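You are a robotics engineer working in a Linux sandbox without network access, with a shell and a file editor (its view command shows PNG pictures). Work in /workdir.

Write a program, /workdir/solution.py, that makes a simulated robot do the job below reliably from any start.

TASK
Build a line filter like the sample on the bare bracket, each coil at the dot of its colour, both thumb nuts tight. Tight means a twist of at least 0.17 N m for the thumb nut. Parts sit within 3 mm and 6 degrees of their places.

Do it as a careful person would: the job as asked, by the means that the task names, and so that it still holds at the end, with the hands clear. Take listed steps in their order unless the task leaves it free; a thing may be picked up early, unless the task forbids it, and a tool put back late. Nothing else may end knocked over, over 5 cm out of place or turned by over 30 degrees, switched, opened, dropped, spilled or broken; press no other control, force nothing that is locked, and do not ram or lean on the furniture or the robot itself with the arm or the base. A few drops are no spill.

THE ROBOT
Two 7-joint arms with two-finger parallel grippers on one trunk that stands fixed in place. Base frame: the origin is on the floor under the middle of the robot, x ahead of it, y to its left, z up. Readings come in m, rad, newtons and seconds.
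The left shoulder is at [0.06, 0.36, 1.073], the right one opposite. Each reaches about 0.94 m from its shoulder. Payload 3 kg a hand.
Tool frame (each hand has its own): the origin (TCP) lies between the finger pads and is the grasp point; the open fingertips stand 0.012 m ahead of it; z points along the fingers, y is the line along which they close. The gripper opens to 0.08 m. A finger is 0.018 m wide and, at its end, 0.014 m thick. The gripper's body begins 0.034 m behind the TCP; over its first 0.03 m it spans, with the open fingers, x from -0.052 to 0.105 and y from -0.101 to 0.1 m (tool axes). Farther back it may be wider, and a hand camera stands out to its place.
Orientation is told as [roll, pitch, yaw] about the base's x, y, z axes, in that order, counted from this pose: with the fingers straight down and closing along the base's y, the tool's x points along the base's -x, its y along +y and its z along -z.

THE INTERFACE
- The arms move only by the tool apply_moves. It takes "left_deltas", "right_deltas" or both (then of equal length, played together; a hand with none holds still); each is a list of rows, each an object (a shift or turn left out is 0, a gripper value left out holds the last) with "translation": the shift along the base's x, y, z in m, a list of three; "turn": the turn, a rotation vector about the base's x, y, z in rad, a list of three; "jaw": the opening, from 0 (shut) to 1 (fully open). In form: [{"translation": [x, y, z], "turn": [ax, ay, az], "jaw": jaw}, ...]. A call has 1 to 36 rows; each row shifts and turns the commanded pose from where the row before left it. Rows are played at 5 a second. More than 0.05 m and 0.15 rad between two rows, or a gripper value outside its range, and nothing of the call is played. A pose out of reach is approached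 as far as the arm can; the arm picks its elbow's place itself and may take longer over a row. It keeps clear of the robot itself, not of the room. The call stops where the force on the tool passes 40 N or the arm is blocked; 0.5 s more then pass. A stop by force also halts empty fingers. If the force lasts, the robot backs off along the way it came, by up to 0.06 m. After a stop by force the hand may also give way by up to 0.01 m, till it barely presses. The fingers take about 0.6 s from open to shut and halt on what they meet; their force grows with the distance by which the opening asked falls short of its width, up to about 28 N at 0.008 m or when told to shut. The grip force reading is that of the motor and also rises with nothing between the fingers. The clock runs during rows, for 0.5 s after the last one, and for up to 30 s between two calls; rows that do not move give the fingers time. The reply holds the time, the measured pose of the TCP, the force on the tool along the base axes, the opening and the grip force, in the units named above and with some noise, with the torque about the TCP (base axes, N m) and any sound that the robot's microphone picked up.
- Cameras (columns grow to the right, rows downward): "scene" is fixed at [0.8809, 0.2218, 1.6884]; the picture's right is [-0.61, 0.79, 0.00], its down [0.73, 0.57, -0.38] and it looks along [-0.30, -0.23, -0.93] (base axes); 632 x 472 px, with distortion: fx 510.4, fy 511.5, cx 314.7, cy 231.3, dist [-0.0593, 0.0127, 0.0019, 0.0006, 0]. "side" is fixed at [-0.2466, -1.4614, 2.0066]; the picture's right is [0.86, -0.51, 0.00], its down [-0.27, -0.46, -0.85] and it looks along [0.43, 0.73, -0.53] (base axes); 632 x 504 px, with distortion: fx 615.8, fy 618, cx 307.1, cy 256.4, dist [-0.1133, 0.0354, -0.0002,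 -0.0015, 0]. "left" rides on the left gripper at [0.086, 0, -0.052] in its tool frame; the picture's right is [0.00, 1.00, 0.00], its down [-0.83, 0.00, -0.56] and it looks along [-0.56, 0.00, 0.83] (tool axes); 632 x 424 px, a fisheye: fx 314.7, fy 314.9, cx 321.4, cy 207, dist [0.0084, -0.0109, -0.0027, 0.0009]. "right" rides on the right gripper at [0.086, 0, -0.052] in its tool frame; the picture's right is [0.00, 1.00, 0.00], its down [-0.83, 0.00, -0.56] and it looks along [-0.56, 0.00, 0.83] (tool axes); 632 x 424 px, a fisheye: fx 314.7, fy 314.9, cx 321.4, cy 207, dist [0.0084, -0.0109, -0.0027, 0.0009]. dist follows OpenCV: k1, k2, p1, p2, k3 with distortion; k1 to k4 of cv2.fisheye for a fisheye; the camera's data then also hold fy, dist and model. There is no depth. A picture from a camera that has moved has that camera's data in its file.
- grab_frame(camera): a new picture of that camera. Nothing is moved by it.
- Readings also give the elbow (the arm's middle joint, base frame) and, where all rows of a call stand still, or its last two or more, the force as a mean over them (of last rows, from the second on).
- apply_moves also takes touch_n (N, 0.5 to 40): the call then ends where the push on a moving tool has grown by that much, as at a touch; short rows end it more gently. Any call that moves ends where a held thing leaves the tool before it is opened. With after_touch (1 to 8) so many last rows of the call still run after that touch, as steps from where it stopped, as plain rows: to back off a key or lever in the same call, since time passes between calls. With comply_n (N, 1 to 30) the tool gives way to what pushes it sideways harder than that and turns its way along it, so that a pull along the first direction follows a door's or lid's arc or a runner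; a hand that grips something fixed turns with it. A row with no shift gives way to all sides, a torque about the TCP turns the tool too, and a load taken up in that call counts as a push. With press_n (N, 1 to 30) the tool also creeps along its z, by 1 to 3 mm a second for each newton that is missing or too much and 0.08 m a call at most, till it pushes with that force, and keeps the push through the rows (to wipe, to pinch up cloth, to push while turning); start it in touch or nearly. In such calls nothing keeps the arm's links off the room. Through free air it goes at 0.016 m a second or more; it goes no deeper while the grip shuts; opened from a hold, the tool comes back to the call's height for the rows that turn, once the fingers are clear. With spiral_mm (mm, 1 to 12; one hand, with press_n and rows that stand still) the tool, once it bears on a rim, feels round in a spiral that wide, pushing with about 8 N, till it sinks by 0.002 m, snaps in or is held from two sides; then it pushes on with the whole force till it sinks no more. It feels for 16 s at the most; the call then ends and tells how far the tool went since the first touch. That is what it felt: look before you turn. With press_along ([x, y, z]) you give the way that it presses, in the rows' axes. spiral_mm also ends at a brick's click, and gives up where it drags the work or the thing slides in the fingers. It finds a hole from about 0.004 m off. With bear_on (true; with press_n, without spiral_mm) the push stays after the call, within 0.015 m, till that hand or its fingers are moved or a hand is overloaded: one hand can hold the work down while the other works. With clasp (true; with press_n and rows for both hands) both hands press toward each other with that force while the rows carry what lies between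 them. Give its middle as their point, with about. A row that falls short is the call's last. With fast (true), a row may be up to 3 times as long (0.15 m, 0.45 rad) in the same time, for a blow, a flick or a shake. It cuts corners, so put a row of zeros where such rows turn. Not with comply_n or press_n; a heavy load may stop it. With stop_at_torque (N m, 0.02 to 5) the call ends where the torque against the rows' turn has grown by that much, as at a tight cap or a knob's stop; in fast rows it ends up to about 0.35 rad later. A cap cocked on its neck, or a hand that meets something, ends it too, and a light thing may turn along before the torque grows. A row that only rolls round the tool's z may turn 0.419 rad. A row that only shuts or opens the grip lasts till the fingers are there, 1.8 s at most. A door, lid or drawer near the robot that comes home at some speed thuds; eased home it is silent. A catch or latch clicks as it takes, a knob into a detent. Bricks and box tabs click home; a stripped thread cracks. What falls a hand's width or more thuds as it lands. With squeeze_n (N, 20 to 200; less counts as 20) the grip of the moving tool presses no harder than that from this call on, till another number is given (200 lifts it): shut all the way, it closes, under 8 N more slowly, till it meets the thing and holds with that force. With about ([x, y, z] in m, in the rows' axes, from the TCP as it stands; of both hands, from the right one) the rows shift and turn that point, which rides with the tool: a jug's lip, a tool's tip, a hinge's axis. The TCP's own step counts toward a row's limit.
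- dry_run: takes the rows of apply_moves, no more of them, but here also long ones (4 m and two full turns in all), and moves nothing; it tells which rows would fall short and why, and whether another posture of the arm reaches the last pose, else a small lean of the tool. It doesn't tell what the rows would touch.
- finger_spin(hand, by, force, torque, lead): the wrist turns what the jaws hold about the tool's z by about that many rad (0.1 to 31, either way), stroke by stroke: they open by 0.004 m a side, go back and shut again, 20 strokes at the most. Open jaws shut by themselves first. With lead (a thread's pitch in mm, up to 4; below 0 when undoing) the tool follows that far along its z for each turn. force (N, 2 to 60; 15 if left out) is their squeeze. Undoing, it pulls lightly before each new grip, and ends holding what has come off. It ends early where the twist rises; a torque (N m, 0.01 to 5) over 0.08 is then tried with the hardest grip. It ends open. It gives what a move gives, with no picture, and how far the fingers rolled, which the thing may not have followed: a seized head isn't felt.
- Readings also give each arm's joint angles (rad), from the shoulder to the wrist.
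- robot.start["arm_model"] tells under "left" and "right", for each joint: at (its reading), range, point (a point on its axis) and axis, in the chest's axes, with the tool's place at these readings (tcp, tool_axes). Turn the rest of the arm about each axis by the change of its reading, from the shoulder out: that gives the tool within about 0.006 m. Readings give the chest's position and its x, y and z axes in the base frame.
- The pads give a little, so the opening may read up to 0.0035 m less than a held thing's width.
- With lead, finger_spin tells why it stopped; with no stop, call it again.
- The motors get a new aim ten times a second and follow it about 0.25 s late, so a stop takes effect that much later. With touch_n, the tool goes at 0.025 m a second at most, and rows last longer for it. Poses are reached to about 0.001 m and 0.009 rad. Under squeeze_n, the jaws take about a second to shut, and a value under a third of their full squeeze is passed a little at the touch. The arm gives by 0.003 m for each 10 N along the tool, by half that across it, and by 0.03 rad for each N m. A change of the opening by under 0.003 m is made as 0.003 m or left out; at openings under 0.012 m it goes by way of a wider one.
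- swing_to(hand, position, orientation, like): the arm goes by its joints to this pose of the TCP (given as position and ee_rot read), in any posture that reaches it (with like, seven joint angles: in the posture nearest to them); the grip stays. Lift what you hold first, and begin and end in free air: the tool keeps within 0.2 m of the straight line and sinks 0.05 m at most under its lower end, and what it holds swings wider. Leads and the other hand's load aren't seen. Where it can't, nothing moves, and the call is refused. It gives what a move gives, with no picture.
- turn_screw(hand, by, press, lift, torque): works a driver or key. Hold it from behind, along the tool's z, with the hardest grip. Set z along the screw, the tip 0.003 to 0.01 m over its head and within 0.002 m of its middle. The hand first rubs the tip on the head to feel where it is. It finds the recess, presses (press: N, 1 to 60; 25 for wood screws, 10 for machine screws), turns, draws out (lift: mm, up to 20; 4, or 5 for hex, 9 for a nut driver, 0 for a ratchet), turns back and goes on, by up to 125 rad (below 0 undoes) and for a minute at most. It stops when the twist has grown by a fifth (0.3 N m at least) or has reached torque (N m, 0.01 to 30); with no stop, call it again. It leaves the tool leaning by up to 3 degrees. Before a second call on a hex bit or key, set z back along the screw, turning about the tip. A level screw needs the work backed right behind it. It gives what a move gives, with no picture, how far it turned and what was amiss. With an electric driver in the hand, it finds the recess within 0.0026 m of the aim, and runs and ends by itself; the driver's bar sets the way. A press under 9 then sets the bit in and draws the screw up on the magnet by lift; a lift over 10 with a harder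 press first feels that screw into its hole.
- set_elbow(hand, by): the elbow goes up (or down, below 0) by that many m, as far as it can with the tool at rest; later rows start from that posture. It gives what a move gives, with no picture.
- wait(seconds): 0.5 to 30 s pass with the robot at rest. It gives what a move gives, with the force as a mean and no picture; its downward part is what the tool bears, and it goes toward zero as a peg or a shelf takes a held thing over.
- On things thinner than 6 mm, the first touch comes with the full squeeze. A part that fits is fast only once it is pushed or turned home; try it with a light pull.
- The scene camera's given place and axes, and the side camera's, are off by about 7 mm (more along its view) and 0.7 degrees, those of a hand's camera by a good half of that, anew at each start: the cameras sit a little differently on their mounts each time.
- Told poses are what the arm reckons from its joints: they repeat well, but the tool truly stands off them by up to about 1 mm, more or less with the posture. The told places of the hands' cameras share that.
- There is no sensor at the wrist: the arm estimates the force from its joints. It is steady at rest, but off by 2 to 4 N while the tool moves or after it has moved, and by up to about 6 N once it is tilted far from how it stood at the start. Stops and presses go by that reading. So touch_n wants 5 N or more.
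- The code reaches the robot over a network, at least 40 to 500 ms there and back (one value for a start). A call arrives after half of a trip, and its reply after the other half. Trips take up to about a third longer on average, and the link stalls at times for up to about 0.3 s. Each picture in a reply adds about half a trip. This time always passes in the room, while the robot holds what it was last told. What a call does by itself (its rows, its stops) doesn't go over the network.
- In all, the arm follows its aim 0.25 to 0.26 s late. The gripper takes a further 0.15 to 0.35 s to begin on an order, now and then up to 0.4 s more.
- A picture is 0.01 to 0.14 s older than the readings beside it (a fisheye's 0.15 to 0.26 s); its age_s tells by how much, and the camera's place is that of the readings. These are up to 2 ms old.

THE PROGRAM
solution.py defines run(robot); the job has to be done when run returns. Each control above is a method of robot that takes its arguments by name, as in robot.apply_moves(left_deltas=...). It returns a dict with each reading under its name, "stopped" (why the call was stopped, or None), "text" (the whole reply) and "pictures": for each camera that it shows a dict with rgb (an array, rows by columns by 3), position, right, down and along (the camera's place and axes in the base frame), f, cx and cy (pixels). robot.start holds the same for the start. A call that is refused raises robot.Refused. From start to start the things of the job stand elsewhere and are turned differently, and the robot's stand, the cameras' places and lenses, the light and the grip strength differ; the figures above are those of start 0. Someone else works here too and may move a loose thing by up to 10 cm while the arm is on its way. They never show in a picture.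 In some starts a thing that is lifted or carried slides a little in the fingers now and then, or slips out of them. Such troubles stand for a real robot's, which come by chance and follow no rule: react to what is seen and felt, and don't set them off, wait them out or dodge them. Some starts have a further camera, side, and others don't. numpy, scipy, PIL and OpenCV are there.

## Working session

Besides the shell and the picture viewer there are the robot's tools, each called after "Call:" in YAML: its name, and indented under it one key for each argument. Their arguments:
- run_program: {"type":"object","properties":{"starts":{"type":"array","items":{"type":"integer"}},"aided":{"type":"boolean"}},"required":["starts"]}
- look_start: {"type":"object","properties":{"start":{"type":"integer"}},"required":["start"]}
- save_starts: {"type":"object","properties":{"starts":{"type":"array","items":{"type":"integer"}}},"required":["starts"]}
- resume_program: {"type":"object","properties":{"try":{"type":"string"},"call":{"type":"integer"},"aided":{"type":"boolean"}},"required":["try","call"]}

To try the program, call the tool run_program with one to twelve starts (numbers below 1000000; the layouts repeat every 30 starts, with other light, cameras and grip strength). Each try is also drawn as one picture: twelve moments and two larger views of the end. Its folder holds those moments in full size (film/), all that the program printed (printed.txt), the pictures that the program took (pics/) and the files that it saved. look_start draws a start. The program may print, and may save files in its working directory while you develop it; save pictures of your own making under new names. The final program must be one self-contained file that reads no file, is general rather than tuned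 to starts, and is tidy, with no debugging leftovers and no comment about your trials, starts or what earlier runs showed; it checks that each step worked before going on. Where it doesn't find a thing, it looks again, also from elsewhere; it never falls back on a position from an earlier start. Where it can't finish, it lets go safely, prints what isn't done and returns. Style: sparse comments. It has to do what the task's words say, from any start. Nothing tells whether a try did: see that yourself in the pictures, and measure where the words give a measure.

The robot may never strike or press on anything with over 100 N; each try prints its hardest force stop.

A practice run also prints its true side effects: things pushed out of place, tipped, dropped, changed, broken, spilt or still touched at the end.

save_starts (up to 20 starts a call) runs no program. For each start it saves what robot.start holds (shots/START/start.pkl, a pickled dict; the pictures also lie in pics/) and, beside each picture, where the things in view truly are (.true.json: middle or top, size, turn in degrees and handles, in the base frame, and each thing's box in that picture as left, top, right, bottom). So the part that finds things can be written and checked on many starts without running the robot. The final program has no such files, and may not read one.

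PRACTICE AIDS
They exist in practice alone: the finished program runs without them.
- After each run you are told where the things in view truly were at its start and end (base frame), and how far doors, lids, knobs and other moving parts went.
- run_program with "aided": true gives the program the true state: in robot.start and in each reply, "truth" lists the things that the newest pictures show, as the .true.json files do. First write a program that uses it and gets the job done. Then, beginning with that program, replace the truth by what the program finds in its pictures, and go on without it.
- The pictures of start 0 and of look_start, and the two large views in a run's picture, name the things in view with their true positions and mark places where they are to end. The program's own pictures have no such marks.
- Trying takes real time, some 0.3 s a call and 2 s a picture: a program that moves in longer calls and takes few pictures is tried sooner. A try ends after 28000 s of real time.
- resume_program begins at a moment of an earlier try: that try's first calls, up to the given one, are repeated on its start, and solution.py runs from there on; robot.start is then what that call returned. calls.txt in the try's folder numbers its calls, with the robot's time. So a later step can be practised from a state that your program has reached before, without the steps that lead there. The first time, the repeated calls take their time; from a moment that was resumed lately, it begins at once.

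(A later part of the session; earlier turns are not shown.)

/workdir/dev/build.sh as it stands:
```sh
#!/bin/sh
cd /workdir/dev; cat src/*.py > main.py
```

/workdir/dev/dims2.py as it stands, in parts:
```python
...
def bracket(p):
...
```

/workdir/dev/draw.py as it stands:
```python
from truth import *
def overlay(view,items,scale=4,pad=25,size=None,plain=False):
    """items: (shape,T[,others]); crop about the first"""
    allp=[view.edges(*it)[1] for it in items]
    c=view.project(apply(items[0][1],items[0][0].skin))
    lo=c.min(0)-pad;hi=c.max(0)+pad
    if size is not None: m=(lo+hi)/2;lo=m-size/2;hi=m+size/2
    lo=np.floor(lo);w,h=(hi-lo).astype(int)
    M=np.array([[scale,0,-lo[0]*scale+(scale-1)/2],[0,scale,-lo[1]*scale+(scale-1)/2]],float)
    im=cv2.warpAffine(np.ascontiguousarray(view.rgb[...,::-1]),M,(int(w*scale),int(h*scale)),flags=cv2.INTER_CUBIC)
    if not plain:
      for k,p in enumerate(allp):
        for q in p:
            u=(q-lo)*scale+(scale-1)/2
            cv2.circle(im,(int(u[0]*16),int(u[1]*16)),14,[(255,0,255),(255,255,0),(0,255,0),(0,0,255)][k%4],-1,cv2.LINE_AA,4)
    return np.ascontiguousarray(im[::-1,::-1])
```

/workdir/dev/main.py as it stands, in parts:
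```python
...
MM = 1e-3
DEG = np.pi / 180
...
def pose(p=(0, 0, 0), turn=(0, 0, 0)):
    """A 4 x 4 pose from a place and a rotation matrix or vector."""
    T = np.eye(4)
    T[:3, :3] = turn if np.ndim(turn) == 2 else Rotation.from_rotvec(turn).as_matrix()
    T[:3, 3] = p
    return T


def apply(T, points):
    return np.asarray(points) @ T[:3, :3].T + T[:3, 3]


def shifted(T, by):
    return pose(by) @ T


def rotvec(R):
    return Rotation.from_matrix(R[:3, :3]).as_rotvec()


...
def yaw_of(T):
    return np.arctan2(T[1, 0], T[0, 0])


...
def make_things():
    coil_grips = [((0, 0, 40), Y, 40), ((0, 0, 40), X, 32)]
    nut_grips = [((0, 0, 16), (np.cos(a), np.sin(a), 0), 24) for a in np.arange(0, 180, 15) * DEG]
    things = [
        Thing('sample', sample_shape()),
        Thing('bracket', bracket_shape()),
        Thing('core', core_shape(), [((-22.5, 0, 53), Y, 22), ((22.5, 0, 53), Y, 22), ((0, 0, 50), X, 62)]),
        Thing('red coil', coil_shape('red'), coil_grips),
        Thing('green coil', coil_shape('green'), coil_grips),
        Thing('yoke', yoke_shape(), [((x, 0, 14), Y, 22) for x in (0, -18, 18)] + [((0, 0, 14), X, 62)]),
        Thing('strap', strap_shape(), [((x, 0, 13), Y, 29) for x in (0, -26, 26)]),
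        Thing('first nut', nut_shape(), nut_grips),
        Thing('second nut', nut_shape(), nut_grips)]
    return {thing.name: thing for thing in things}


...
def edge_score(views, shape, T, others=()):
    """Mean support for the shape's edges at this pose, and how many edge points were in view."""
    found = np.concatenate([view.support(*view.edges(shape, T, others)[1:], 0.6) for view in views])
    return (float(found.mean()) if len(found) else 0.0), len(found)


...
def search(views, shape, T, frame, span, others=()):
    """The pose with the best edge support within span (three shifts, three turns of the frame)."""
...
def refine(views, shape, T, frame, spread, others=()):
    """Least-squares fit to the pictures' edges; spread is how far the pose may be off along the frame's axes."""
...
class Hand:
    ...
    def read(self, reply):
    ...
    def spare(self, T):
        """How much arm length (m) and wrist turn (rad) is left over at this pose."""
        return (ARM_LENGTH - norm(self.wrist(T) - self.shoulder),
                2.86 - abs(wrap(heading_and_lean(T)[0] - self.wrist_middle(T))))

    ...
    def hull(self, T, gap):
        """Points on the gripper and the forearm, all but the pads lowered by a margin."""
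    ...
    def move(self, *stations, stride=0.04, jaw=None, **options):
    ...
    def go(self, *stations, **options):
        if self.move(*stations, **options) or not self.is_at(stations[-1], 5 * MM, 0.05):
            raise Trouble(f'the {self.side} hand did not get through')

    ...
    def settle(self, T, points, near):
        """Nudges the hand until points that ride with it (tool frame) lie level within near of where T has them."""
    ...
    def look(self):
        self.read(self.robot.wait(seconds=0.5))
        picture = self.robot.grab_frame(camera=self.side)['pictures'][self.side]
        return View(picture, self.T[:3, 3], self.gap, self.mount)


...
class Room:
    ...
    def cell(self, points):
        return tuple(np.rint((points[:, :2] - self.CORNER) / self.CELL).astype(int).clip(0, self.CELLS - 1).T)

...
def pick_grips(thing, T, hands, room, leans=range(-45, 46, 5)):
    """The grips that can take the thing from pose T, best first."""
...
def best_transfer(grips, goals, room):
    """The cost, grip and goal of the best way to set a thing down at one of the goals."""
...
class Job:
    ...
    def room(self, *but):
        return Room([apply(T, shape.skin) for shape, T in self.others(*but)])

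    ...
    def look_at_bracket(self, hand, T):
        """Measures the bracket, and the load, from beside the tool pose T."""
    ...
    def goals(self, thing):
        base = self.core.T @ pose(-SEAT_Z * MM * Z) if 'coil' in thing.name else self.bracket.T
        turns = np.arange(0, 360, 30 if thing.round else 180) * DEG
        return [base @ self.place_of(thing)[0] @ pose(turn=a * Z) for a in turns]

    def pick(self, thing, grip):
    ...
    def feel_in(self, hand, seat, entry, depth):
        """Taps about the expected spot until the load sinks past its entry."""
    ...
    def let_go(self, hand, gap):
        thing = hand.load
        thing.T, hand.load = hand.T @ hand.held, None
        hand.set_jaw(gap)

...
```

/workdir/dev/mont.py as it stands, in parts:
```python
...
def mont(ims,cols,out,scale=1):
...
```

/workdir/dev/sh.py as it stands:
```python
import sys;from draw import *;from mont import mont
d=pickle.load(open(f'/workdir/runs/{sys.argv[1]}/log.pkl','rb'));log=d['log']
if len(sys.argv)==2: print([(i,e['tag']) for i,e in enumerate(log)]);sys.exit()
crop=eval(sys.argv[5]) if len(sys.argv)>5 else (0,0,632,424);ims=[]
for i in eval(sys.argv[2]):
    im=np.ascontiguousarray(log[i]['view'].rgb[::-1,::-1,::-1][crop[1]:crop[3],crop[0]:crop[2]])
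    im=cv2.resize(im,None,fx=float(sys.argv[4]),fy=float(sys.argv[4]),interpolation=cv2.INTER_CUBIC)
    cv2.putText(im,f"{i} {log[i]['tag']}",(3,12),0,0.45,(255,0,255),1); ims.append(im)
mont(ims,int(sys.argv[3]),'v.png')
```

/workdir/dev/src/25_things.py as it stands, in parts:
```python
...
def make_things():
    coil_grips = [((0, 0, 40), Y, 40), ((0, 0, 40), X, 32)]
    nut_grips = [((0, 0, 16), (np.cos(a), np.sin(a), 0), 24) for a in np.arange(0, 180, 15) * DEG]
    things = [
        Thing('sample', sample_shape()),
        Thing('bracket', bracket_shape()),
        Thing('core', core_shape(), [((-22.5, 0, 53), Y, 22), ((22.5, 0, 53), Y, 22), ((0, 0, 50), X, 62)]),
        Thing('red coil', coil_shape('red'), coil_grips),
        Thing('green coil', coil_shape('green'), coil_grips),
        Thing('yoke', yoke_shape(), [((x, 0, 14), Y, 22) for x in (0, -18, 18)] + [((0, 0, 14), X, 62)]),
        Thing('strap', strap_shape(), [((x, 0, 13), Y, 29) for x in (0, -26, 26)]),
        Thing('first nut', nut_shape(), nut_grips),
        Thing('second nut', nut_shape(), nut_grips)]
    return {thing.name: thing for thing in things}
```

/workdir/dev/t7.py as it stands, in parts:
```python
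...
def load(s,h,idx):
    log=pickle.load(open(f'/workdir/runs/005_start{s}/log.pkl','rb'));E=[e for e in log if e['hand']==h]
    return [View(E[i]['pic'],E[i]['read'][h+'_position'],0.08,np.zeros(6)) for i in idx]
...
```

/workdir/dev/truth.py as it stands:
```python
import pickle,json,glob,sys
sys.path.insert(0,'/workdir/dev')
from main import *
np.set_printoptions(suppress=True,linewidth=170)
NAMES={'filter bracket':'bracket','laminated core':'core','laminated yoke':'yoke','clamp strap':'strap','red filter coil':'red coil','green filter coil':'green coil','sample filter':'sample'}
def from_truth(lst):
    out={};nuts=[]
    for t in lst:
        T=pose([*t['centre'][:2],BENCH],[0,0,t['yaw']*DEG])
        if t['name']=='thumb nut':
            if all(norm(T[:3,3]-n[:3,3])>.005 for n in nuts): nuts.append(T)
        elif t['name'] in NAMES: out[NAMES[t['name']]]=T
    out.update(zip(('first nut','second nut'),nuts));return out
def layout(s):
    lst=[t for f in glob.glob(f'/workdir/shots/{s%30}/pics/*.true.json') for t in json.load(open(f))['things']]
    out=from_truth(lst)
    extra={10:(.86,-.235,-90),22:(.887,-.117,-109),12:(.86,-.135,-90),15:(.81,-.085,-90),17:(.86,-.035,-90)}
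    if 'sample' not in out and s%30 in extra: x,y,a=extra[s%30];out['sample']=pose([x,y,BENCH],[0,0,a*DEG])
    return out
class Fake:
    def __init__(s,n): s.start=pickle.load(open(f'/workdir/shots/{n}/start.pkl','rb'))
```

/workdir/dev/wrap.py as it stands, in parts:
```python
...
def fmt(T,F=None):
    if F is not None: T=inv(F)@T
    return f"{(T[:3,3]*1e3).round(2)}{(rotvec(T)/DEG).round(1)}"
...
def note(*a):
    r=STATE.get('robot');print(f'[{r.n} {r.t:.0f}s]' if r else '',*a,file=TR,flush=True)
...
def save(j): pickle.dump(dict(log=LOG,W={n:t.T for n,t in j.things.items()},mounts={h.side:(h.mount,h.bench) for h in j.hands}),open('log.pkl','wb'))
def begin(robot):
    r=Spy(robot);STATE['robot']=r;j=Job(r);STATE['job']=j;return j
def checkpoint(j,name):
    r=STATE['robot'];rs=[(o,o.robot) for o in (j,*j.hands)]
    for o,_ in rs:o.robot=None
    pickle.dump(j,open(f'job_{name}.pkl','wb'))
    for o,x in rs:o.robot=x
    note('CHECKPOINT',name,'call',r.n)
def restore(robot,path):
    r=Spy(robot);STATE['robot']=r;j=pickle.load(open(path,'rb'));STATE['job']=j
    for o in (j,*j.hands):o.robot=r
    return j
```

View /workdir/runs/011_start0/film.png

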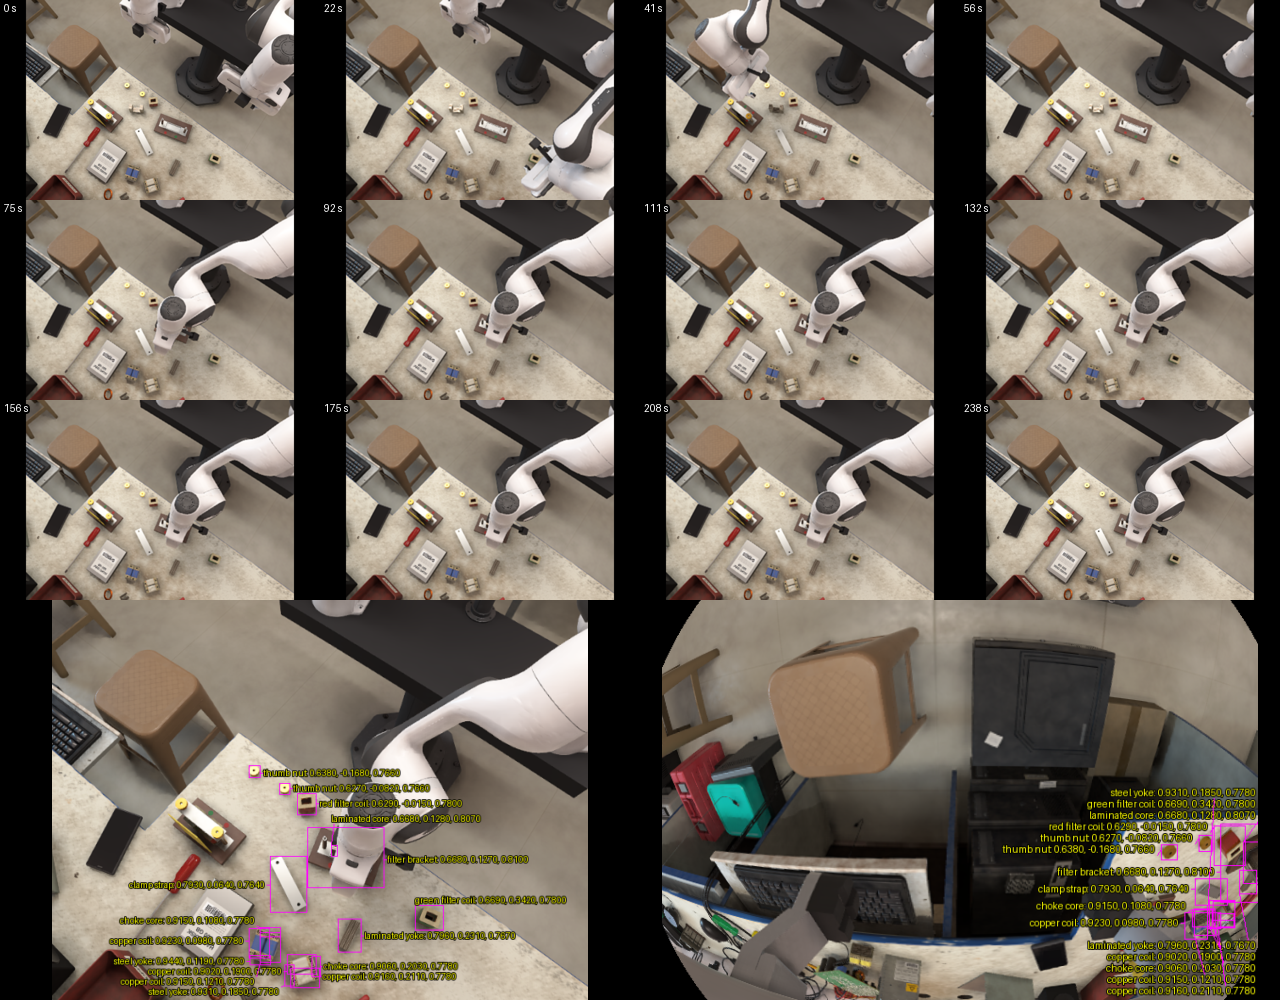

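```bash
cd /workdir && cp solution.py dev/sol_aided1.py && cat > solution.py <<'E'
import sys; sys.path.insert(0,'/workdir/dev')
from wrap import *
def run(robot):
    d=pickle.load(open('/workdir/runs/011_start0/log.pkl','rb'))
    robot.start.setdefault('arm_model',Fake(0).start['arm_model'])
    j=begin(robot);h=j.hands[0];h.mount,h.bench=d['mounts']['left']
    h.look()
    h.move(shifted(h.aim,.01*Z));h.look()
    h.move(shifted(h.aim,.03*Z));h.look()
    save(j)
E
```

```text
(no output)
```

Call:
resume_program:
  try: "011_start0"
  call: 42
  aided: true

```text
start 0: the program ran to its end; ended at 96 s after 8 calls; force stops 0; side effects: wj core is still touched; picture: runs/012_start0/film.png
truly, at the start (base frame, m): filter bracket middle [0.668, 0.128, 0.81], turned 106.0 degrees; laminated core middle [0.703, -0.052, 0.788], turned -56.0 degrees; laminated yoke middle [0.796, 0.231, 0.767], turned 10.0 degrees; clamp strap middle [0.793, 0.064, 0.764], turned -114.0 degrees; red filter coil middle [0.629, -0.015, 0.78], turned 44.0 degrees; green filter coil middle [0.669, 0.342, 0.78], turned 13.0 degrees; thumb nut middle [0.627, -0.082, 0.766], turned 76.0 degrees; thumb nut middle [0.638, -0.168, 0.766], turned 42.0 degrees; sample filter middle [0.811, -0.15, 0.827], turned -89.0 degrees
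truly, at the end (base frame, m): filter bracket middle [0.668, 0.128, 0.81], turned 106.0 degrees; laminated core middle [0.667, 0.129, 0.848], turned -74.0 degrees; laminated yoke middle [0.796, 0.231, 0.767], turned 10.0 degrees; clamp strap middle [0.793, 0.064, 0.764], turned -114.0 degrees; red filter coil middle [0.629, -0.015, 0.78], turned 44.0 degrees; green filter coil middle [0.669, 0.342, 0.78], turned 13.0 degrees; thumb nut middle [0.627, -0.082, 0.766], turned 76.0 degrees; thumb nut middle [0.638, -0.168, 0.766], turned 42.0 degrees; copper coil middle [0.902, 0.19, 0.778], turned -125.0 degrees; choke core middle [0.906, 0.203, 0.778], turned -125.0 degrees; choke core middle [0.915, 0.108, 0.778], turned -70.0 degrees; copper coil middle [0.915, 0.121, 0.778], turned -70.0 degrees; copper coil middle [0.916, 0.211, 0.778], turned -125.0 degrees; copper coil middle [0.923, 0.098, 0.778], turned -70.0 degrees; steel yoke middle [0.931, 0.185, 0.778], turned -125.0 degrees; steel yoke middle [0.944, 0.119, 0.778], turned -70.0 degrees
```

```bash
cd /workdir/dev && cat > t17.py <<'E'
from draw import *;from mont import mont
a=pickle.load(open('../runs/011_start0/log.pkl','rb'));b=pickle.load(open('../runs/012_start0/log.pkl','rb'));W=make_things()
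B=a['W']['bracket'];import copy
j=None
e9=a['log'][9];print(e9['held'])
sh=W['core'].shape;held=e9['held']
ims=[]
for e in [e9]+b['log']:
    v=e['view'];T=v.tool@held
    T2=search([v],sh,T,v.tool,[.003,0,.006,0,.15,0]);T2=refine([v],sh,T2,v.tool,[MM,.5*MM,MM,.01,.02,.01])
    D=inv(B)@T2;print('core in B',(D[:3,3]*1e3).round(2),(rotvec(D)/DEG).round(1),edge_score([v],sh,T2),((inv(v.tool)@T2-held)[:3,3]*1e3).round(2))
    print([ (t['name'],t['centre']) for t in e['truth'] if 'laminated core' in t['name']])
    ims.append(overlay(v,[(sh,T,[(W['bracket'].shape,B)]),(W['bracket'].shape,B,[(sh,T)])],scale=2,size=280))
mont(ims,2,'v.png')
E
python3 t17.py
```

```text
[[-1.         -0.         -0.         -0.0216761 ]
 [-0.          1.          0.          0.        ]
 [-0.         -0.         -1.          0.05262652]
 [ 0.          0.          0.          1.        ]]
core in B [-28.4  -40.24  51.52] [ -0.5  -0.3 179.9] (0.7156476859117173, 77) [ 0.07 -0.01 -0.02]
[('laminated core', [0.715, 0.111, 0.839])]
core in B [-0.47  0.12 28.19] [  1.7  -0.1 179.8] (0.5035143143014146, 56) [-0.22 -0.06 -7.17]
[('laminated core', [0.667, 0.129, 0.807])]
core in B [ 2.94  0.08 28.66] [ -5.6  -0.1 179.8] (0.5525673350308857, 79) [ 2.82 -0.03  1.84]
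[('laminated core', [0.667, 0.129, 0.817])]
core in B [-4.86  0.4  57.77] [ -1.9  -0.  179.6] (0.6399428836876693, 82) [-4.58 -0.22  3.58]
[('laminated core', [0.667, 0.129, 0.848])]
```

View /workdir/dev/v.png

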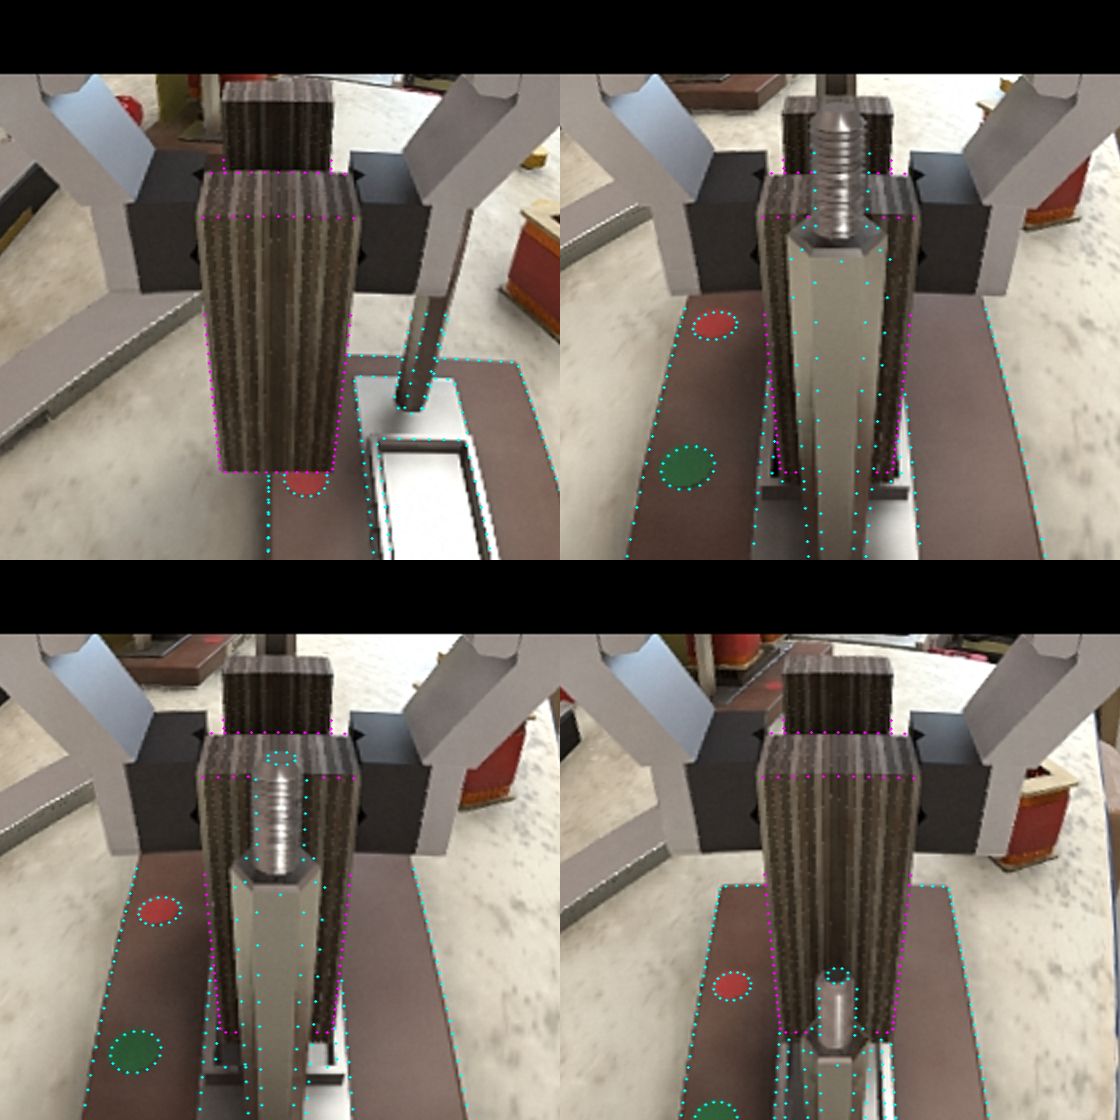

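```bash
cd /workdir/dev && cat > t17.py <<'E'
from draw import *;from mont import mont
a=pickle.load(open('../runs/011_start0/log.pkl','rb'));b=pickle.load(open('../runs/012_start0/log.pkl','rb'));W=make_things()
B=a['W']['bracket'];import copy
print(a['mounts'],B[:3,3])
e9=a['log'][9]
sh=W['core'].shape;held=e9['held']
ims=[]
for e in [e9]+b['log']:
    v=e['view'];T=v.tool@held;oth=[(W['bracket'].shape,B)]
    print('told centre',apply(T,[0,0,.028]).round(4),v.tool[:3,3].round(4),v.gap)
    T2=refine([v],sh,T,v.tool,[MM,.5*MM,MM,.01,.02,.01],oth)
    D=inv(B)@T2;print('core in B',(D[:3,3]*1e3).round(2),(rotvec(D)/DEG).round(1),edge_score([v],sh,T2,oth),((inv(v.tool)@T2-held)[:3,3]*1e3).round(2))
    B2=refine([v],W['bracket'].shape,B,pose(B[:3,3]),[.002,.002,.002,1e-4,1e-4,.03],[(sh,T)]);print('  B',((B2-B)[:3,3]*1e3).round(2))
    im=v.rgb[::-1,::-1,::-1][55:275,250:370];ims.append(cv2.resize(np.uint8(255*(im/255.)**.6),None,fx=3,fy=3,interpolation=cv2.INTER_CUBIC))
mont(ims,4,'v.png')
E
python3 t17.py
```

```text
{'left': (array([ 0.00050184, -0.00224717,  0.00618457, -0.00199326, -0.00372192, -0.00229542]), np.float64(0.7604488703899193)), 'right': (array([-0.00273184,  0.00461007,  0.00688986,  0.00464371,  0.00581616, -0.00043365]), np.float64(0.7601725425651693))} [0.66769088 0.12670229 0.76045403]
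told centre [0.7144 0.1106 0.84  ] [0.7085 0.1314 0.8646] 0.0219
core in B [-28.29 -40.24  51.75] [ -0.2  -0.3 179.9] (0.7061448578654062, 77) [ 0.18 -0.01 -0.25]
  B [-0.   -0.   -0.01]
told centre [0.6677 0.1265 0.8095] [0.6617 0.1475 0.834 ] 0.0219
core in B [ 1.5   0.13 20.34] [ -2.6  -0.2 179.8] (0.5364822573499085, 62) [ 1.79 -0.08  0.68]
  B [ 0.44 -0.17  0.35]
told centre [0.6676 0.1269 0.819 ] [0.6616 0.1479 0.8435] 0.0219
core in B [ 1.37  0.19 30.19] [ -0.9  -0.3 179.8] (0.5542772583714749, 70) [ 1.24 -0.13  0.33]
  B [ 0.44 -0.09  0.12]
told centre [0.6676 0.1265 0.8498] [0.6616 0.1475 0.8743] 0.0219
core in B [ 1.82  0.17 60.34] [ -3.3  -0.  179.8] (0.5106393398091881, 70) [ 2.09 -0.01  0.97]
  B [ 0.27 -0.04  0.12]
```

View /workdir/dev/v.png

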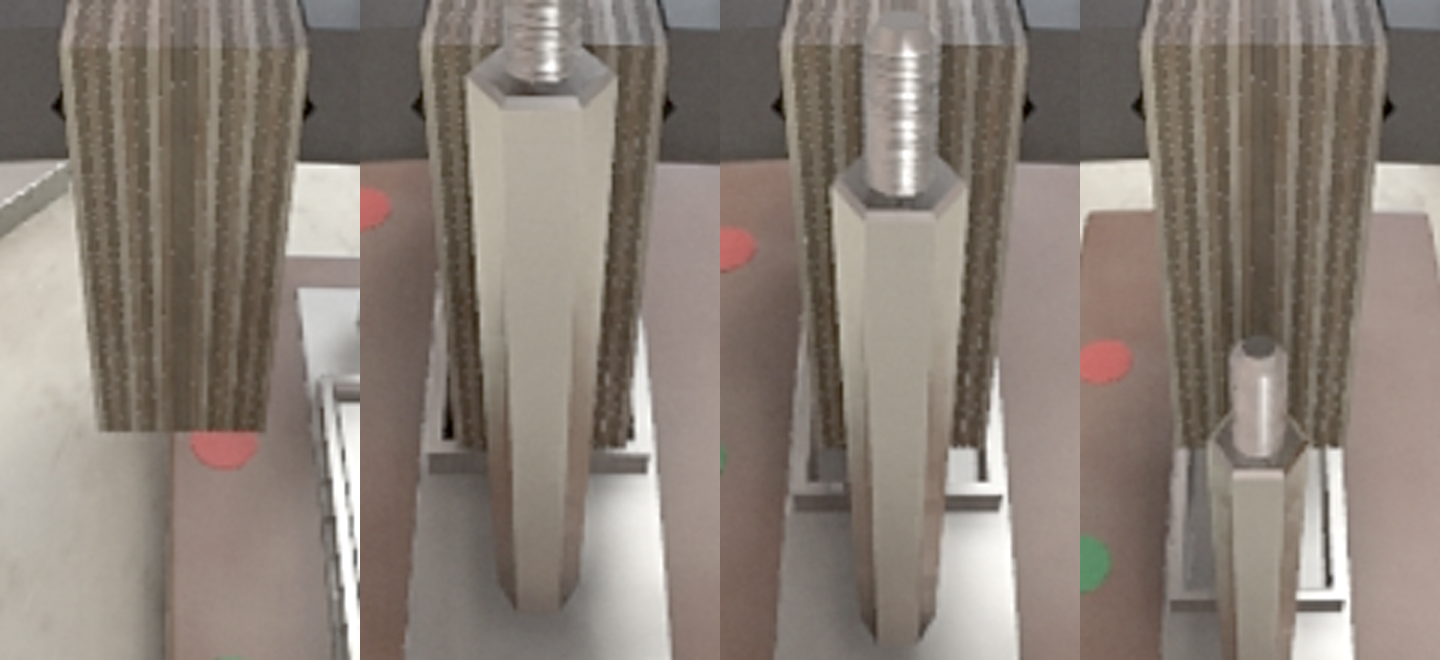

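```bash
cd /workdir/dev && python3 -c "
import cv2
a=cv2.imread('../runs/011_start14/film.png');cv2.imwrite('v.png',a[600:])
"; cat > t18.py <<'E'
from truth import *
j=pickle.load(open('../runs/011_start14/job_core.pkl','rb'));d=pickle.load(open('../runs/011_start14/log.pkl','rb'))
th=j.things['red coil'];room=j.room(th)
c,g,goal=best_transfer(pick_grips(th,th.T,j.hands,room),j.goals(th),room)
h=g.hand;T=goal@g.tool
print(inv(j.bracket.T)@T)
for up in(0,.01,.0244,.04):
    P=shifted(T,up*Z);pts=h.hull(P,.04);hr=pts[:,2]-room.heights[room.cell(pts)][:,0];k=hr.argmin();print(up,hr[k],apply(inv(P),pts[k]).round(3),h.spare(P))
print(apply(inv(shifted(T,.0244*Z))@j.bracket.T,[[.0512,0,.0994],[-.0512,0,.0994]]))
E
python3 t18.py; tail -5 ../runs/011_start14/calls.txt | cut -c1-300
```

```text
[[ 0.90630482  0.002584   -0.42261673 -0.02389634]
 [ 0.0023418  -0.99999666 -0.00109225 -0.00040636]
 [-0.42261815  0.00000022 -0.90630784  0.07022124]
 [ 0.          0.          0.          1.        ]]
0 0.0011695169091797686 [ 0.059 -0.005 -0.06 ] (np.float64(0.026436785133716834), np.float64(2.756159699314929))
0.01 0.011169516909179777 [ 0.059 -0.005 -0.06 ] (np.float64(0.02755648359203222), np.float64(2.756159699314929))
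0.0244 0.025569516909179746 [ 0.059 -0.005 -0.06 ] (np.float64(0.028920005240840374), np.float64(2.756159699314929))
0.04 0.041169516909179804 [ 0.059 -0.005 -0.06 ] (np.float64(0.030063858048675063), np.float64(2.756159699314929))
[[ 0.06604134 -0.00021246 -0.03606835]
 [-0.02676428 -0.00047706  0.0072076 ]]
71 131.0 s apply_moves
72 133.0 s apply_moves
73 134.0 s apply_moves
74 136.0 s apply_moves
75 137.0 s apply_moves
```

View /workdir/dev/v.png

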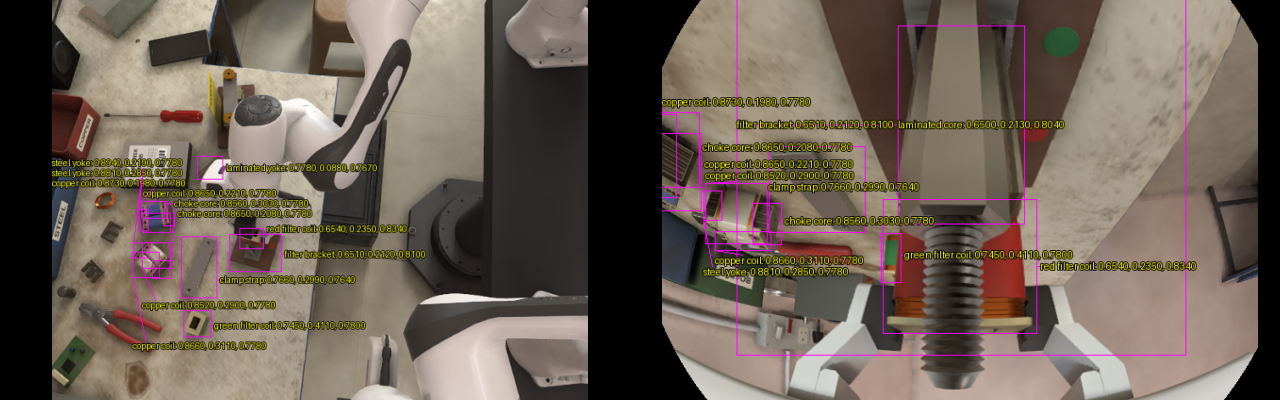

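```bash
cd /workdir && cat > solution.py <<'E'
import sys; sys.path.insert(0,'/workdir/dev')
from wrap import *
def run(robot):
    j=restore(robot,'/workdir/runs/011_start18/job_strap.pkl');robot=j.robot
    try:
        thing=j.things['first nut'];room = j.room(thing)
        _, grip, goal = best_transfer(pick_grips(thing, thing.T, j.hands, room,[0]), j.goals(thing), room)
        hand=grip.hand
        j.pick(thing, grip)
        view = j.look_at_bracket(hand, goal @ grip.tool)
        goal = min(j.goals(thing), key=lambda T: norm(rotvec(T @ inv(goal))))
        seat=goal@inv(hand.held);note('held',hand.held[:3,3]*1e3)
        above=shifted(seat,.0135*Z)
        hand.go(shifted(seat, (hand.aim[2, 3] - seat[2, 3]) * Z),above,stride=.015)
        hand.settle(above,apply(hand.held,[[0,0,0]]),.25*MM)
        hand.look()
        checkpoint(j,'above')
        hand.move(shifted(hand.aim,-8*MM*Z),stride=1.5*MM,touch_n=6)
        hand.look()
        for k in range(3):
            r=hand.read(robot.finger_spin(hand=hand.side,by=6.28,lead=0.8));note(r['text']);note(fmt(hand.T,seat))
            hand.look()
    except Trouble as e: note('TROUBLE',e);print(e)
    finally: save(j)
E
```

```text
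(no output)
```

Call:
resume_program:
  try: "011_start18"
  call: 158
  aided: true

```text
start 18: the program ran to its end; ended at 450 s after 31 calls; force stops 0; side effects: none; picture: runs/013_start18/film.png
truly, at the start (base frame, m): filter bracket middle [0.614, 0.089, 0.81], turned -82.0 degrees; laminated core middle [0.642, 0.237, 0.788], turned -11.0 degrees; laminated yoke middle [0.759, -0.063, 0.767], turned -68.0 degrees; clamp strap middle [0.742, 0.035, 0.764], turned 142.0 degrees; red filter coil middle [0.619, -0.093, 0.78], turned 120.0 degrees; green filter coil middle [0.754, 0.139, 0.78], turned -1.0 degrees; thumb nut middle [0.641, -0.179, 0.766], turned 37.0 degrees; thumb nut middle [0.567, -0.212, 0.766], turned -59.0 degrees; sample filter middle [0.747, -0.21, 0.827], turned -94.0 degrees; copper coil middle [0.852, 0.14, 0.778], turned -125.0 degrees; choke core middle [0.856, 0.153, 0.778], turned -125.0 degrees; copper coil middle [0.866, 0.161, 0.778], turned -125.0 degrees; steel yoke middle [0.881, 0.135, 0.778], turned -125.0 degrees; copper coil middle [0.865, 0.071, 0.778], turned -70.0 degrees; choke core middle [0.865, 0.058, 0.778], turned -70.0 degrees; copper coil middle [0.873, 0.048, 0.778], turned -70.0 degrees
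truly, at the end (base frame, m): filter bracket middle [0.614, 0.089, 0.81], turned -82.0 degrees; laminated core middle [0.614, 0.089, 0.804], turned -81.0 degrees; laminated yoke middle [0.615, 0.089, 0.839], turned 99.0 degrees; clamp strap middle [0.615, 0.089, 0.845], turned 99.0 degrees; red filter coil middle [0.611, 0.113, 0.81], turned 99.0 degrees; green filter coil middle [0.618, 0.065, 0.81], turned -81.0 degrees; thumb nut middle [0.607, 0.14, 0.858], turned -89.0 degrees; thumb nut middle [0.567, -0.212, 0.766], turned -59.0 degrees; copper coil middle [0.852, 0.14, 0.778], turned -125.0 degrees; choke core middle [0.856, 0.153, 0.778], turned -125.0 degrees; copper coil middle [0.866, 0.161, 0.778], turned -125.0 degrees; copper coil middle [0.865, 0.071, 0.778], turned -70.0 degrees; choke core middle [0.865, 0.058, 0.778], turned -70.0 degrees; steel yoke middle [0.881, 0.135, 0.778], turned -125.0 degrees; copper coil middle [0.873, 0.048, 0.778], turned -70.0 degrees; steel yoke middle [0.894, 0.069, 0.778], turned -70.0 degrees
```

```bash
cd /workdir/dev && cat ../runs/013_start18/trace.txt | cut -c1-700 | grep -v '^left\|^chest\|joint'; python3 sh.py 013_start18 'range(7)' 4 1.5 '(200,0,440,240)'
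```

```text
[0 0s] PICK first nut right cost 0.0 at [-0. -0. 16.] w 0.024 lean 0
[4 330s]   #0 refit first nut True [-0.26  0.67  0.04][ 0.  0. -0.] [ 0.87 79.  ] 
[8 338s]   gap 0.0215
[11 348s]   #1 load [ 0.61 -0.06 -0.12] [-0.   0.2 -0. ] [ 0.79 52.  ]
[11 348s]   #1 refit bracket True [-0.75  0.02  0.05][-0.  -0.   0.1] [  0.69 231.  ] 
[11 348s] held [ 1.652847   -0.06334975 15.33237877]
[19 360s] CHECKPOINT above call 19
[20 363s]     run free [ 0.17 -0.38  5.43] [-0.3  0.1 -0. ] [0.5 0.7 0.3]
[23 384s] time_s: 384.4
right_position: [0.6073, 0.1403, 0.8691]
right_ee_rot: [0.0, 0.009, 0.412]
right_ft_force: [-1.7, -0.2, -0.3]
right_mean force: [-1.59, -0.25, -0.39]
right_moment: [0.22, -0.31, -0.07]
right_finger_gap: 0.0348
right_gripper_force: 0.1
right_elbow: [0.2999, -0.1921, 1.2179]
fingers rolled: 6.283
strokes: 3
[23 384s] [ 2.42  0.2  -4.94][ -0.5   0.  179.9]
[26 416s] time_s: 416.1
right_position: [0.6064, 0.1398, 0.8686]
right_ee_rot: [0.0, 0.012, 0.412]
right_ft_force: [0.3, -1.0, 0.4]
right_mean force: [0.21, -0.95, 0.4]
right_moment: [0.12, -0.06, 0.11]
right_finger_gap: 0.0348
right_gripper_force: 0.0
right_elbow: [0.2931, -0.1851, 1.2199]
fingers rolled: 6.283
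strokes: 4
[26 416s] [ 1.39  0.3  -4.44][ -0.8   0.  179.9]
[29 448s] time_s: 448.0
right_position: [0.6059, 0.1399, 0.8677]
right_ee_rot: [0.0, 0.016, 0.414]
right_ft_force: [0.0, 0.7, 0.4]
right_mean force: [-0.19, 0.67, 0.36]
right_moment: [0.0, 0.0, 0.09]
right_finger_gap: 0.0348
right_gripper_force: 0.0
right_elbow: [0.2899, -0.1811, 1.2201]
fingers rolled: 6.283
strokes: 4
[29 448s] [ 0.98  0.01 -3.53][ -1.2   0.  179.8]
```

View /workdir/dev/v.png

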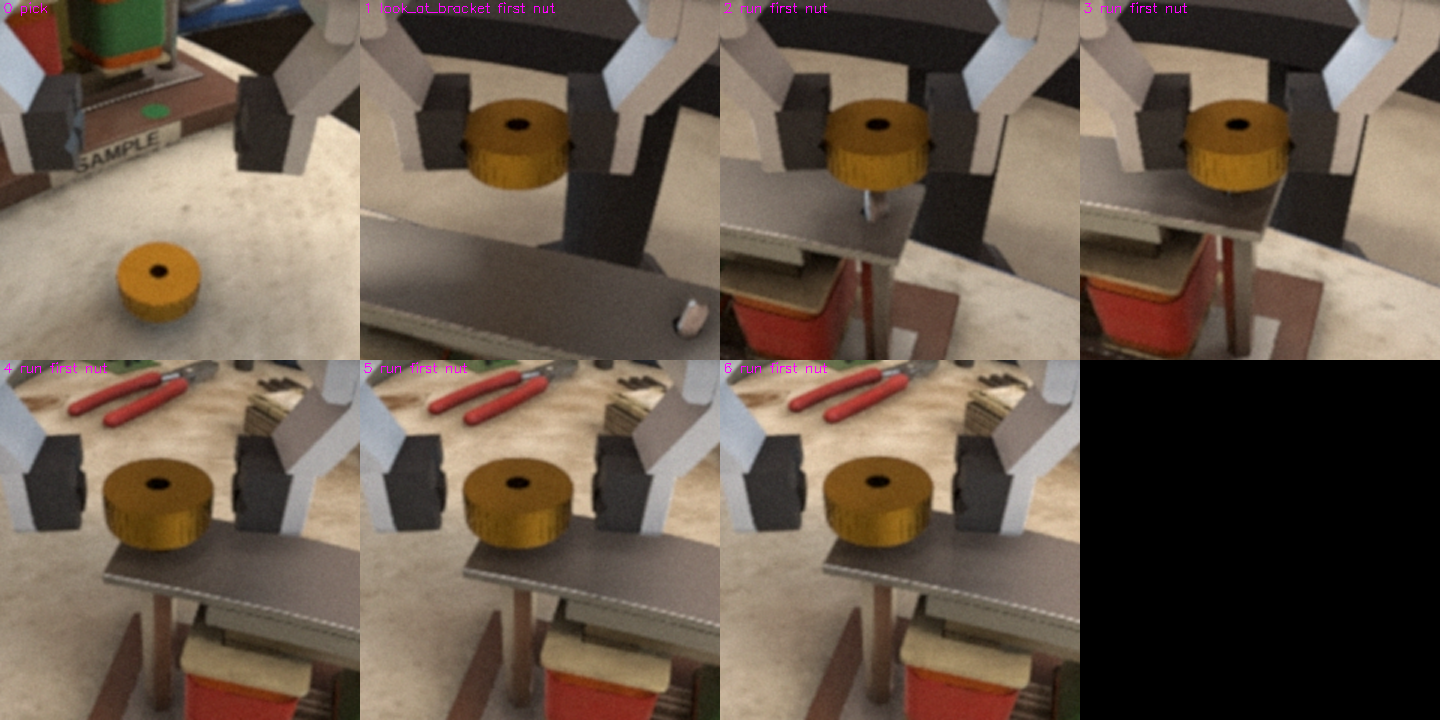

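```bash
cd /workdir/dev && cat > t19.py <<'E'
from draw import *
d=pickle.load(open(f'../runs/{sys.argv[1]}/log.pkl','rb'));W=make_things();B=d['W']['bracket']
for e in d['log'][int(sys.argv[2]):]:
    v=e['view'];sh=W['first nut'].shape;oth=[(W[n].shape,d['W'][n]) for n in('strap','yoke','core','red coil','green coil')]
    B2=search([v],W['bracket'].shape,B,pose(B[:3,3]),[.003,.003,0,0,0,.1],oth);B2=refine([v],W['bracket'].shape,B2,pose(B2[:3,3]),[.002,.002,.0003,1e-4,1e-4,.03],oth)
    k=np.sign(apply(inv(B),v.tool[:3,3])[0]);T=B2@pose([k*.0512,0,.092])
    T=search([v],sh,T,pose(T[:3,3]),[.001,.001,.005,0,0,0]);T=refine([v],sh,T,pose(T[:3,3]),[.001,.001,.002,1e-4,1e-4,1e-4])
    print(e['n'],'B',((B2-B)[:3,3]*1e3).round(2),round((yaw_of(B2)-yaw_of(B))/DEG,1),'nut',(apply(inv(B2),T[:3,3])*1e3).round(2),'in tool',(apply(inv(v.tool),T[:3,3])*1e3).round(2),edge_score([v],sh,T),[(t['centre'],t['yaw']) for t in e['truth'] or [] if t['name']=='thumb nut' and t['centre'][2]>.8 and norm(np.array(t['centre'])-T[:3,3])<.03])
E
python3 t19.py 013_start18 2; cat > ../solution.py <<'E'
import sys; sys.path.insert(0,'/workdir/dev')
from wrap import *
def run(robot):
    j=restore(robot,'/workdir/runs/013_start18/job_above.pkl');robot=j.robot
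    try:
        hand=j.hands[1]
        hand.move(shifted(hand.aim,-13*MM*Z),stride=1.5*MM,touch_n=6);note(hand.T[:3,3],hand.force)
        hand.look()
        for k in range(3):
            r=hand.read(robot.finger_spin(hand=hand.side,by=31,lead=0.8,torque=0.25));note(r['text'])
            hand.look()
    except Trouble as e: note('TROUBLE',e);print(e)
    finally: save(j)
E
```

```text
19 B [-0.91 -0.63 -0.03] -0.3 nut [-50.58  -1.95  91.06] in tool [-1.43  0.29 26.95] (0.2566336031370242, 64) [([0.607, 0.14, 0.869], -91.0)]
22 B [ 0.26 -0.14  0.25] -0.2 nut [-51.02  -0.43  94.03] in tool [ 1.46 -0.07 15.48] (0.7639674822706114, 53) [([0.607, 0.14, 0.86], -91.0)]
25 B [ 0.37 -0.18 -0.11] 0.1 nut [-51.15   0.02  93.48] in tool [ 0.51 -0.07 15.8 ] (0.8038268481366666, 79) [([0.607, 0.14, 0.86], -89.0)]
28 B [ 0.25 -0.32  0.01] 0.2 nut [-51.08  -0.13  92.77] in tool [-0.18 -0.07 15.99] (0.7889311421925315, 79) [([0.607, 0.14, 0.859], -89.0)]
31 B [ 0.2  -0.01 -0.04] 0.1 nut [-51.14  -0.13  91.94] in tool [-0.8  -0.01 15.96] (0.7980053843400032, 79) [([0.607, 0.14, 0.858], -89.0)]
```

Call:
resume_program:
  try: "013_start18"
  call: 177
  aided: true

```text
start 18: the program ran to its end; ended at 363 s after 1 calls; force stops 0; side effects: wj bracket is still touched; picture: runs/014_start18/film.png
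truly, at the start (base frame, m): filter bracket middle [0.614, 0.089, 0.81], turned -82.0 degrees; laminated core middle [0.642, 0.237, 0.788], turned -11.0 degrees; laminated yoke middle [0.759, -0.063, 0.767], turned -68.0 degrees; clamp strap middle [0.742, 0.035, 0.764], turned 142.0 degrees; red filter coil middle [0.619, -0.093, 0.78], turned 120.0 degrees; green filter coil middle [0.754, 0.139, 0.78], turned -1.0 degrees; thumb nut middle [0.641, -0.179, 0.766], turned 37.0 degrees; thumb nut middle [0.567, -0.212, 0.766], turned -59.0 degrees; sample filter middle [0.747, -0.21, 0.827], turned -94.0 degrees; copper coil middle [0.852, 0.14, 0.778], turned -125.0 degrees; choke core middle [0.856, 0.153, 0.778], turned -125.0 degrees; copper coil middle [0.866, 0.161, 0.778], turned -125.0 degrees; steel yoke middle [0.881, 0.135, 0.778], turned -125.0 degrees; copper coil middle [0.865, 0.071, 0.778], turned -70.0 degrees; choke core middle [0.865, 0.058, 0.778], turned -70.0 degrees; copper coil middle [0.873, 0.048, 0.778], turned -70.0 degrees
truly, at the end (base frame, m): filter bracket middle [0.614, 0.089, 0.81], turned -82.0 degrees; laminated core middle [0.614, 0.089, 0.804], turned -81.0 degrees; laminated yoke middle [0.615, 0.089, 0.839], turned 98.0 degrees; clamp strap middle [0.615, 0.088, 0.845], turned 98.0 degrees; red filter coil middle [0.611, 0.112, 0.81], turned 99.0 degrees; green filter coil middle [0.618, 0.065, 0.81], turned -81.0 degrees; thumb nut middle [0.64, -0.179, 0.766], turned 29.0 degrees; thumb nut middle [0.567, -0.212, 0.766], turned -59.0 degrees; copper coil middle [0.852, 0.14, 0.778], turned -125.0 degrees; choke core middle [0.856, 0.153, 0.778], turned -125.0 degrees; copper coil middle [0.866, 0.161, 0.778],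 turned -125.0 degrees; copper coil middle [0.865, 0.071, 0.778], turned -70.0 degrees; choke core middle [0.865, 0.058, 0.778], turned -70.0 degrees; steel yoke middle [0.881, 0.135, 0.778], turned -125.0 degrees; copper coil middle [0.873, 0.048, 0.778], turned -70.0 degrees; steel yoke middle [0.894, 0.069, 0.778], turned -70.0 degrees
the first nut slipped out of the fingers
```

```bash
cd /workdir/dev && sed -n '156,180p' ../runs/013_start18/calls.txt | tr '\n' ';'; echo; sed -n '156,180p' ../runs/014_start18/calls.txt | tr '\n' ';'; ls ../runs/014_start18/film; cat ../runs/014_start18/trace.txt; python3 -c "
import cv2
a=cv2.imread('../runs/014_start18/film.png');cv2.imwrite('v.png',a[600:])
"
```

```text
156 317.8 s apply_moves;157 319.3 s wait;158 319.8 s grab_frame;159 324.7 s apply_moves;160 329.1 s apply_moves;161 330.5 s wait;162 331.0 s grab_frame;163 333.2 s apply_moves;164 335.2 s apply_moves;165 336.7 s apply_moves;166 338.5 s apply_moves;167 346.7 s apply_moves;168 348.2 s wait;169 348.6 s grab_frame;170 351.2 s apply_moves;171 352.6 s apply_moves;172 353.9 s apply_moves;173 355.3 s apply_moves;174 356.8 s apply_moves;175 358.2 s apply_moves;176 359.7 s wait;177 360.2 s grab_frame;178 362.6 s apply_moves;179 364.1 s wait;180 364.6 s grab_frame;
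156 317.8 s apply_moves;157 319.3 s wait;158 319.8 s grab_frame;159 324.7 s apply_moves;160 329.1 s apply_moves;161 330.5 s wait;162 331.0 s grab_frame;163 333.2 s apply_moves;164 335.2 s apply_moves;165 336.7 s apply_moves;166 338.6 s apply_moves;167 346.8 s apply_moves;168 348.3 s wait;169 348.7 s grab_frame;170 351.2 s apply_moves;171 352.6 s apply_moves;172 354.0 s apply_moves;173 355.4 s apply_moves;174 356.8 s apply_moves;175 358.2 s apply_moves;176 359.8 s wait;177 360.2 s grab_frame;178 362.9 s apply_moves;00_319s.png
01_319s.png
02_337s.png
03_337s.png
04_337s.png
05_337s.png
06_355s.png
07_355s.png
08_355s.png
09_355s.png
10_363s.png
11_363s.png
[1 363s] TROUBLE the first nut slipped out of the fingers
```

View /workdir/dev/v.png

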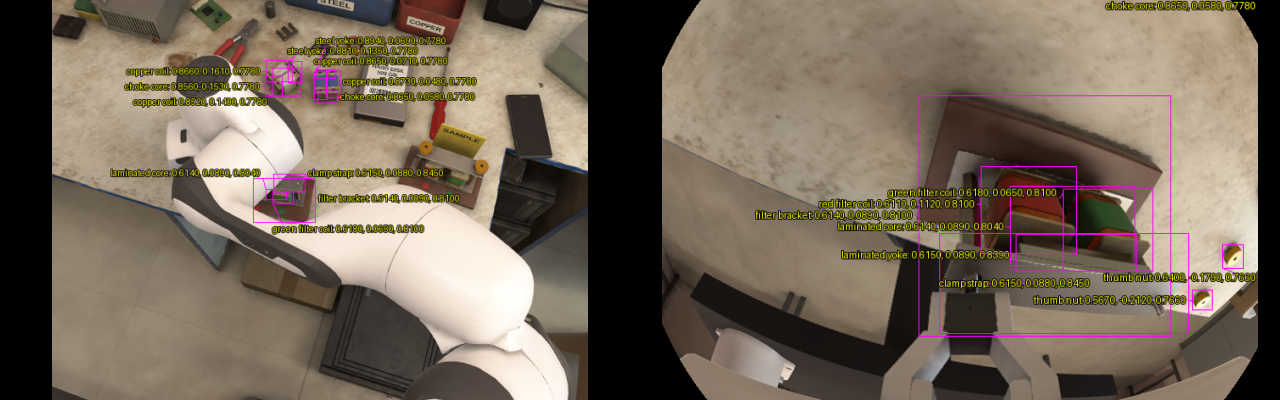

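```bash
cd /workdir && sed -i 's/((0, 0, 16), (np.cos/((0, 0, 14.5), (np.cos/' dev/src/25_things.py && sh dev/build.sh && cat > solution.py <<'E'
import sys; sys.path.insert(0,'/workdir/dev')
from wrap import *
def run(robot):
    j=restore(robot,'/workdir/runs/011_start18/job_strap.pkl');robot=j.robot
    try:
      for name in('first nut','second nut'):
        thing=j.things[name];thing.grips=make_things()[name].grips;room = j.room(thing)
        _, grip, goal = best_transfer(pick_grips(thing, thing.T, j.hands, room,[0]), j.goals(thing), room)
        hand=grip.hand
        j.pick(thing, grip)
        view = j.look_at_bracket(hand, goal @ grip.tool)
        goal = min(j.goals(thing), key=lambda T: norm(rotvec(T @ inv(goal))))
        seat=goal@inv(hand.held);note('held',hand.held[:3,3]*1e3)
        j.feel_in(hand,seat,10.4*MM,2.5*MM)
        hand.move(shifted(hand.aim,-7*MM*Z),stride=1.5*MM,touch_n=6)
        hand.look()
        j.let_go(hand,.034);j.built.append(thing)
        hand.look()
        T=pose(apply(thing.T,[0,0,.0145]),hand.aim[:3,:3]);hand.move(T);hand.settle(T,[[0,0,0]],.3*MM)
        hand.look()
        for k in range(3):
            r=hand.read(robot.finger_spin(hand=hand.side,by=31,lead=0.8,torque=0.25));note(r['text'],r['stopped'])
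            hand.look()
            if r['stopped']:break
        thing.T=goal
        hand.go(shifted(hand.aim,.03*Z));j.look_at_bracket(hand,hand.aim)
    except Trouble as e: note('TROUBLE',e);print(e)
    finally: save(j)
E
```

```text
(no output)
```

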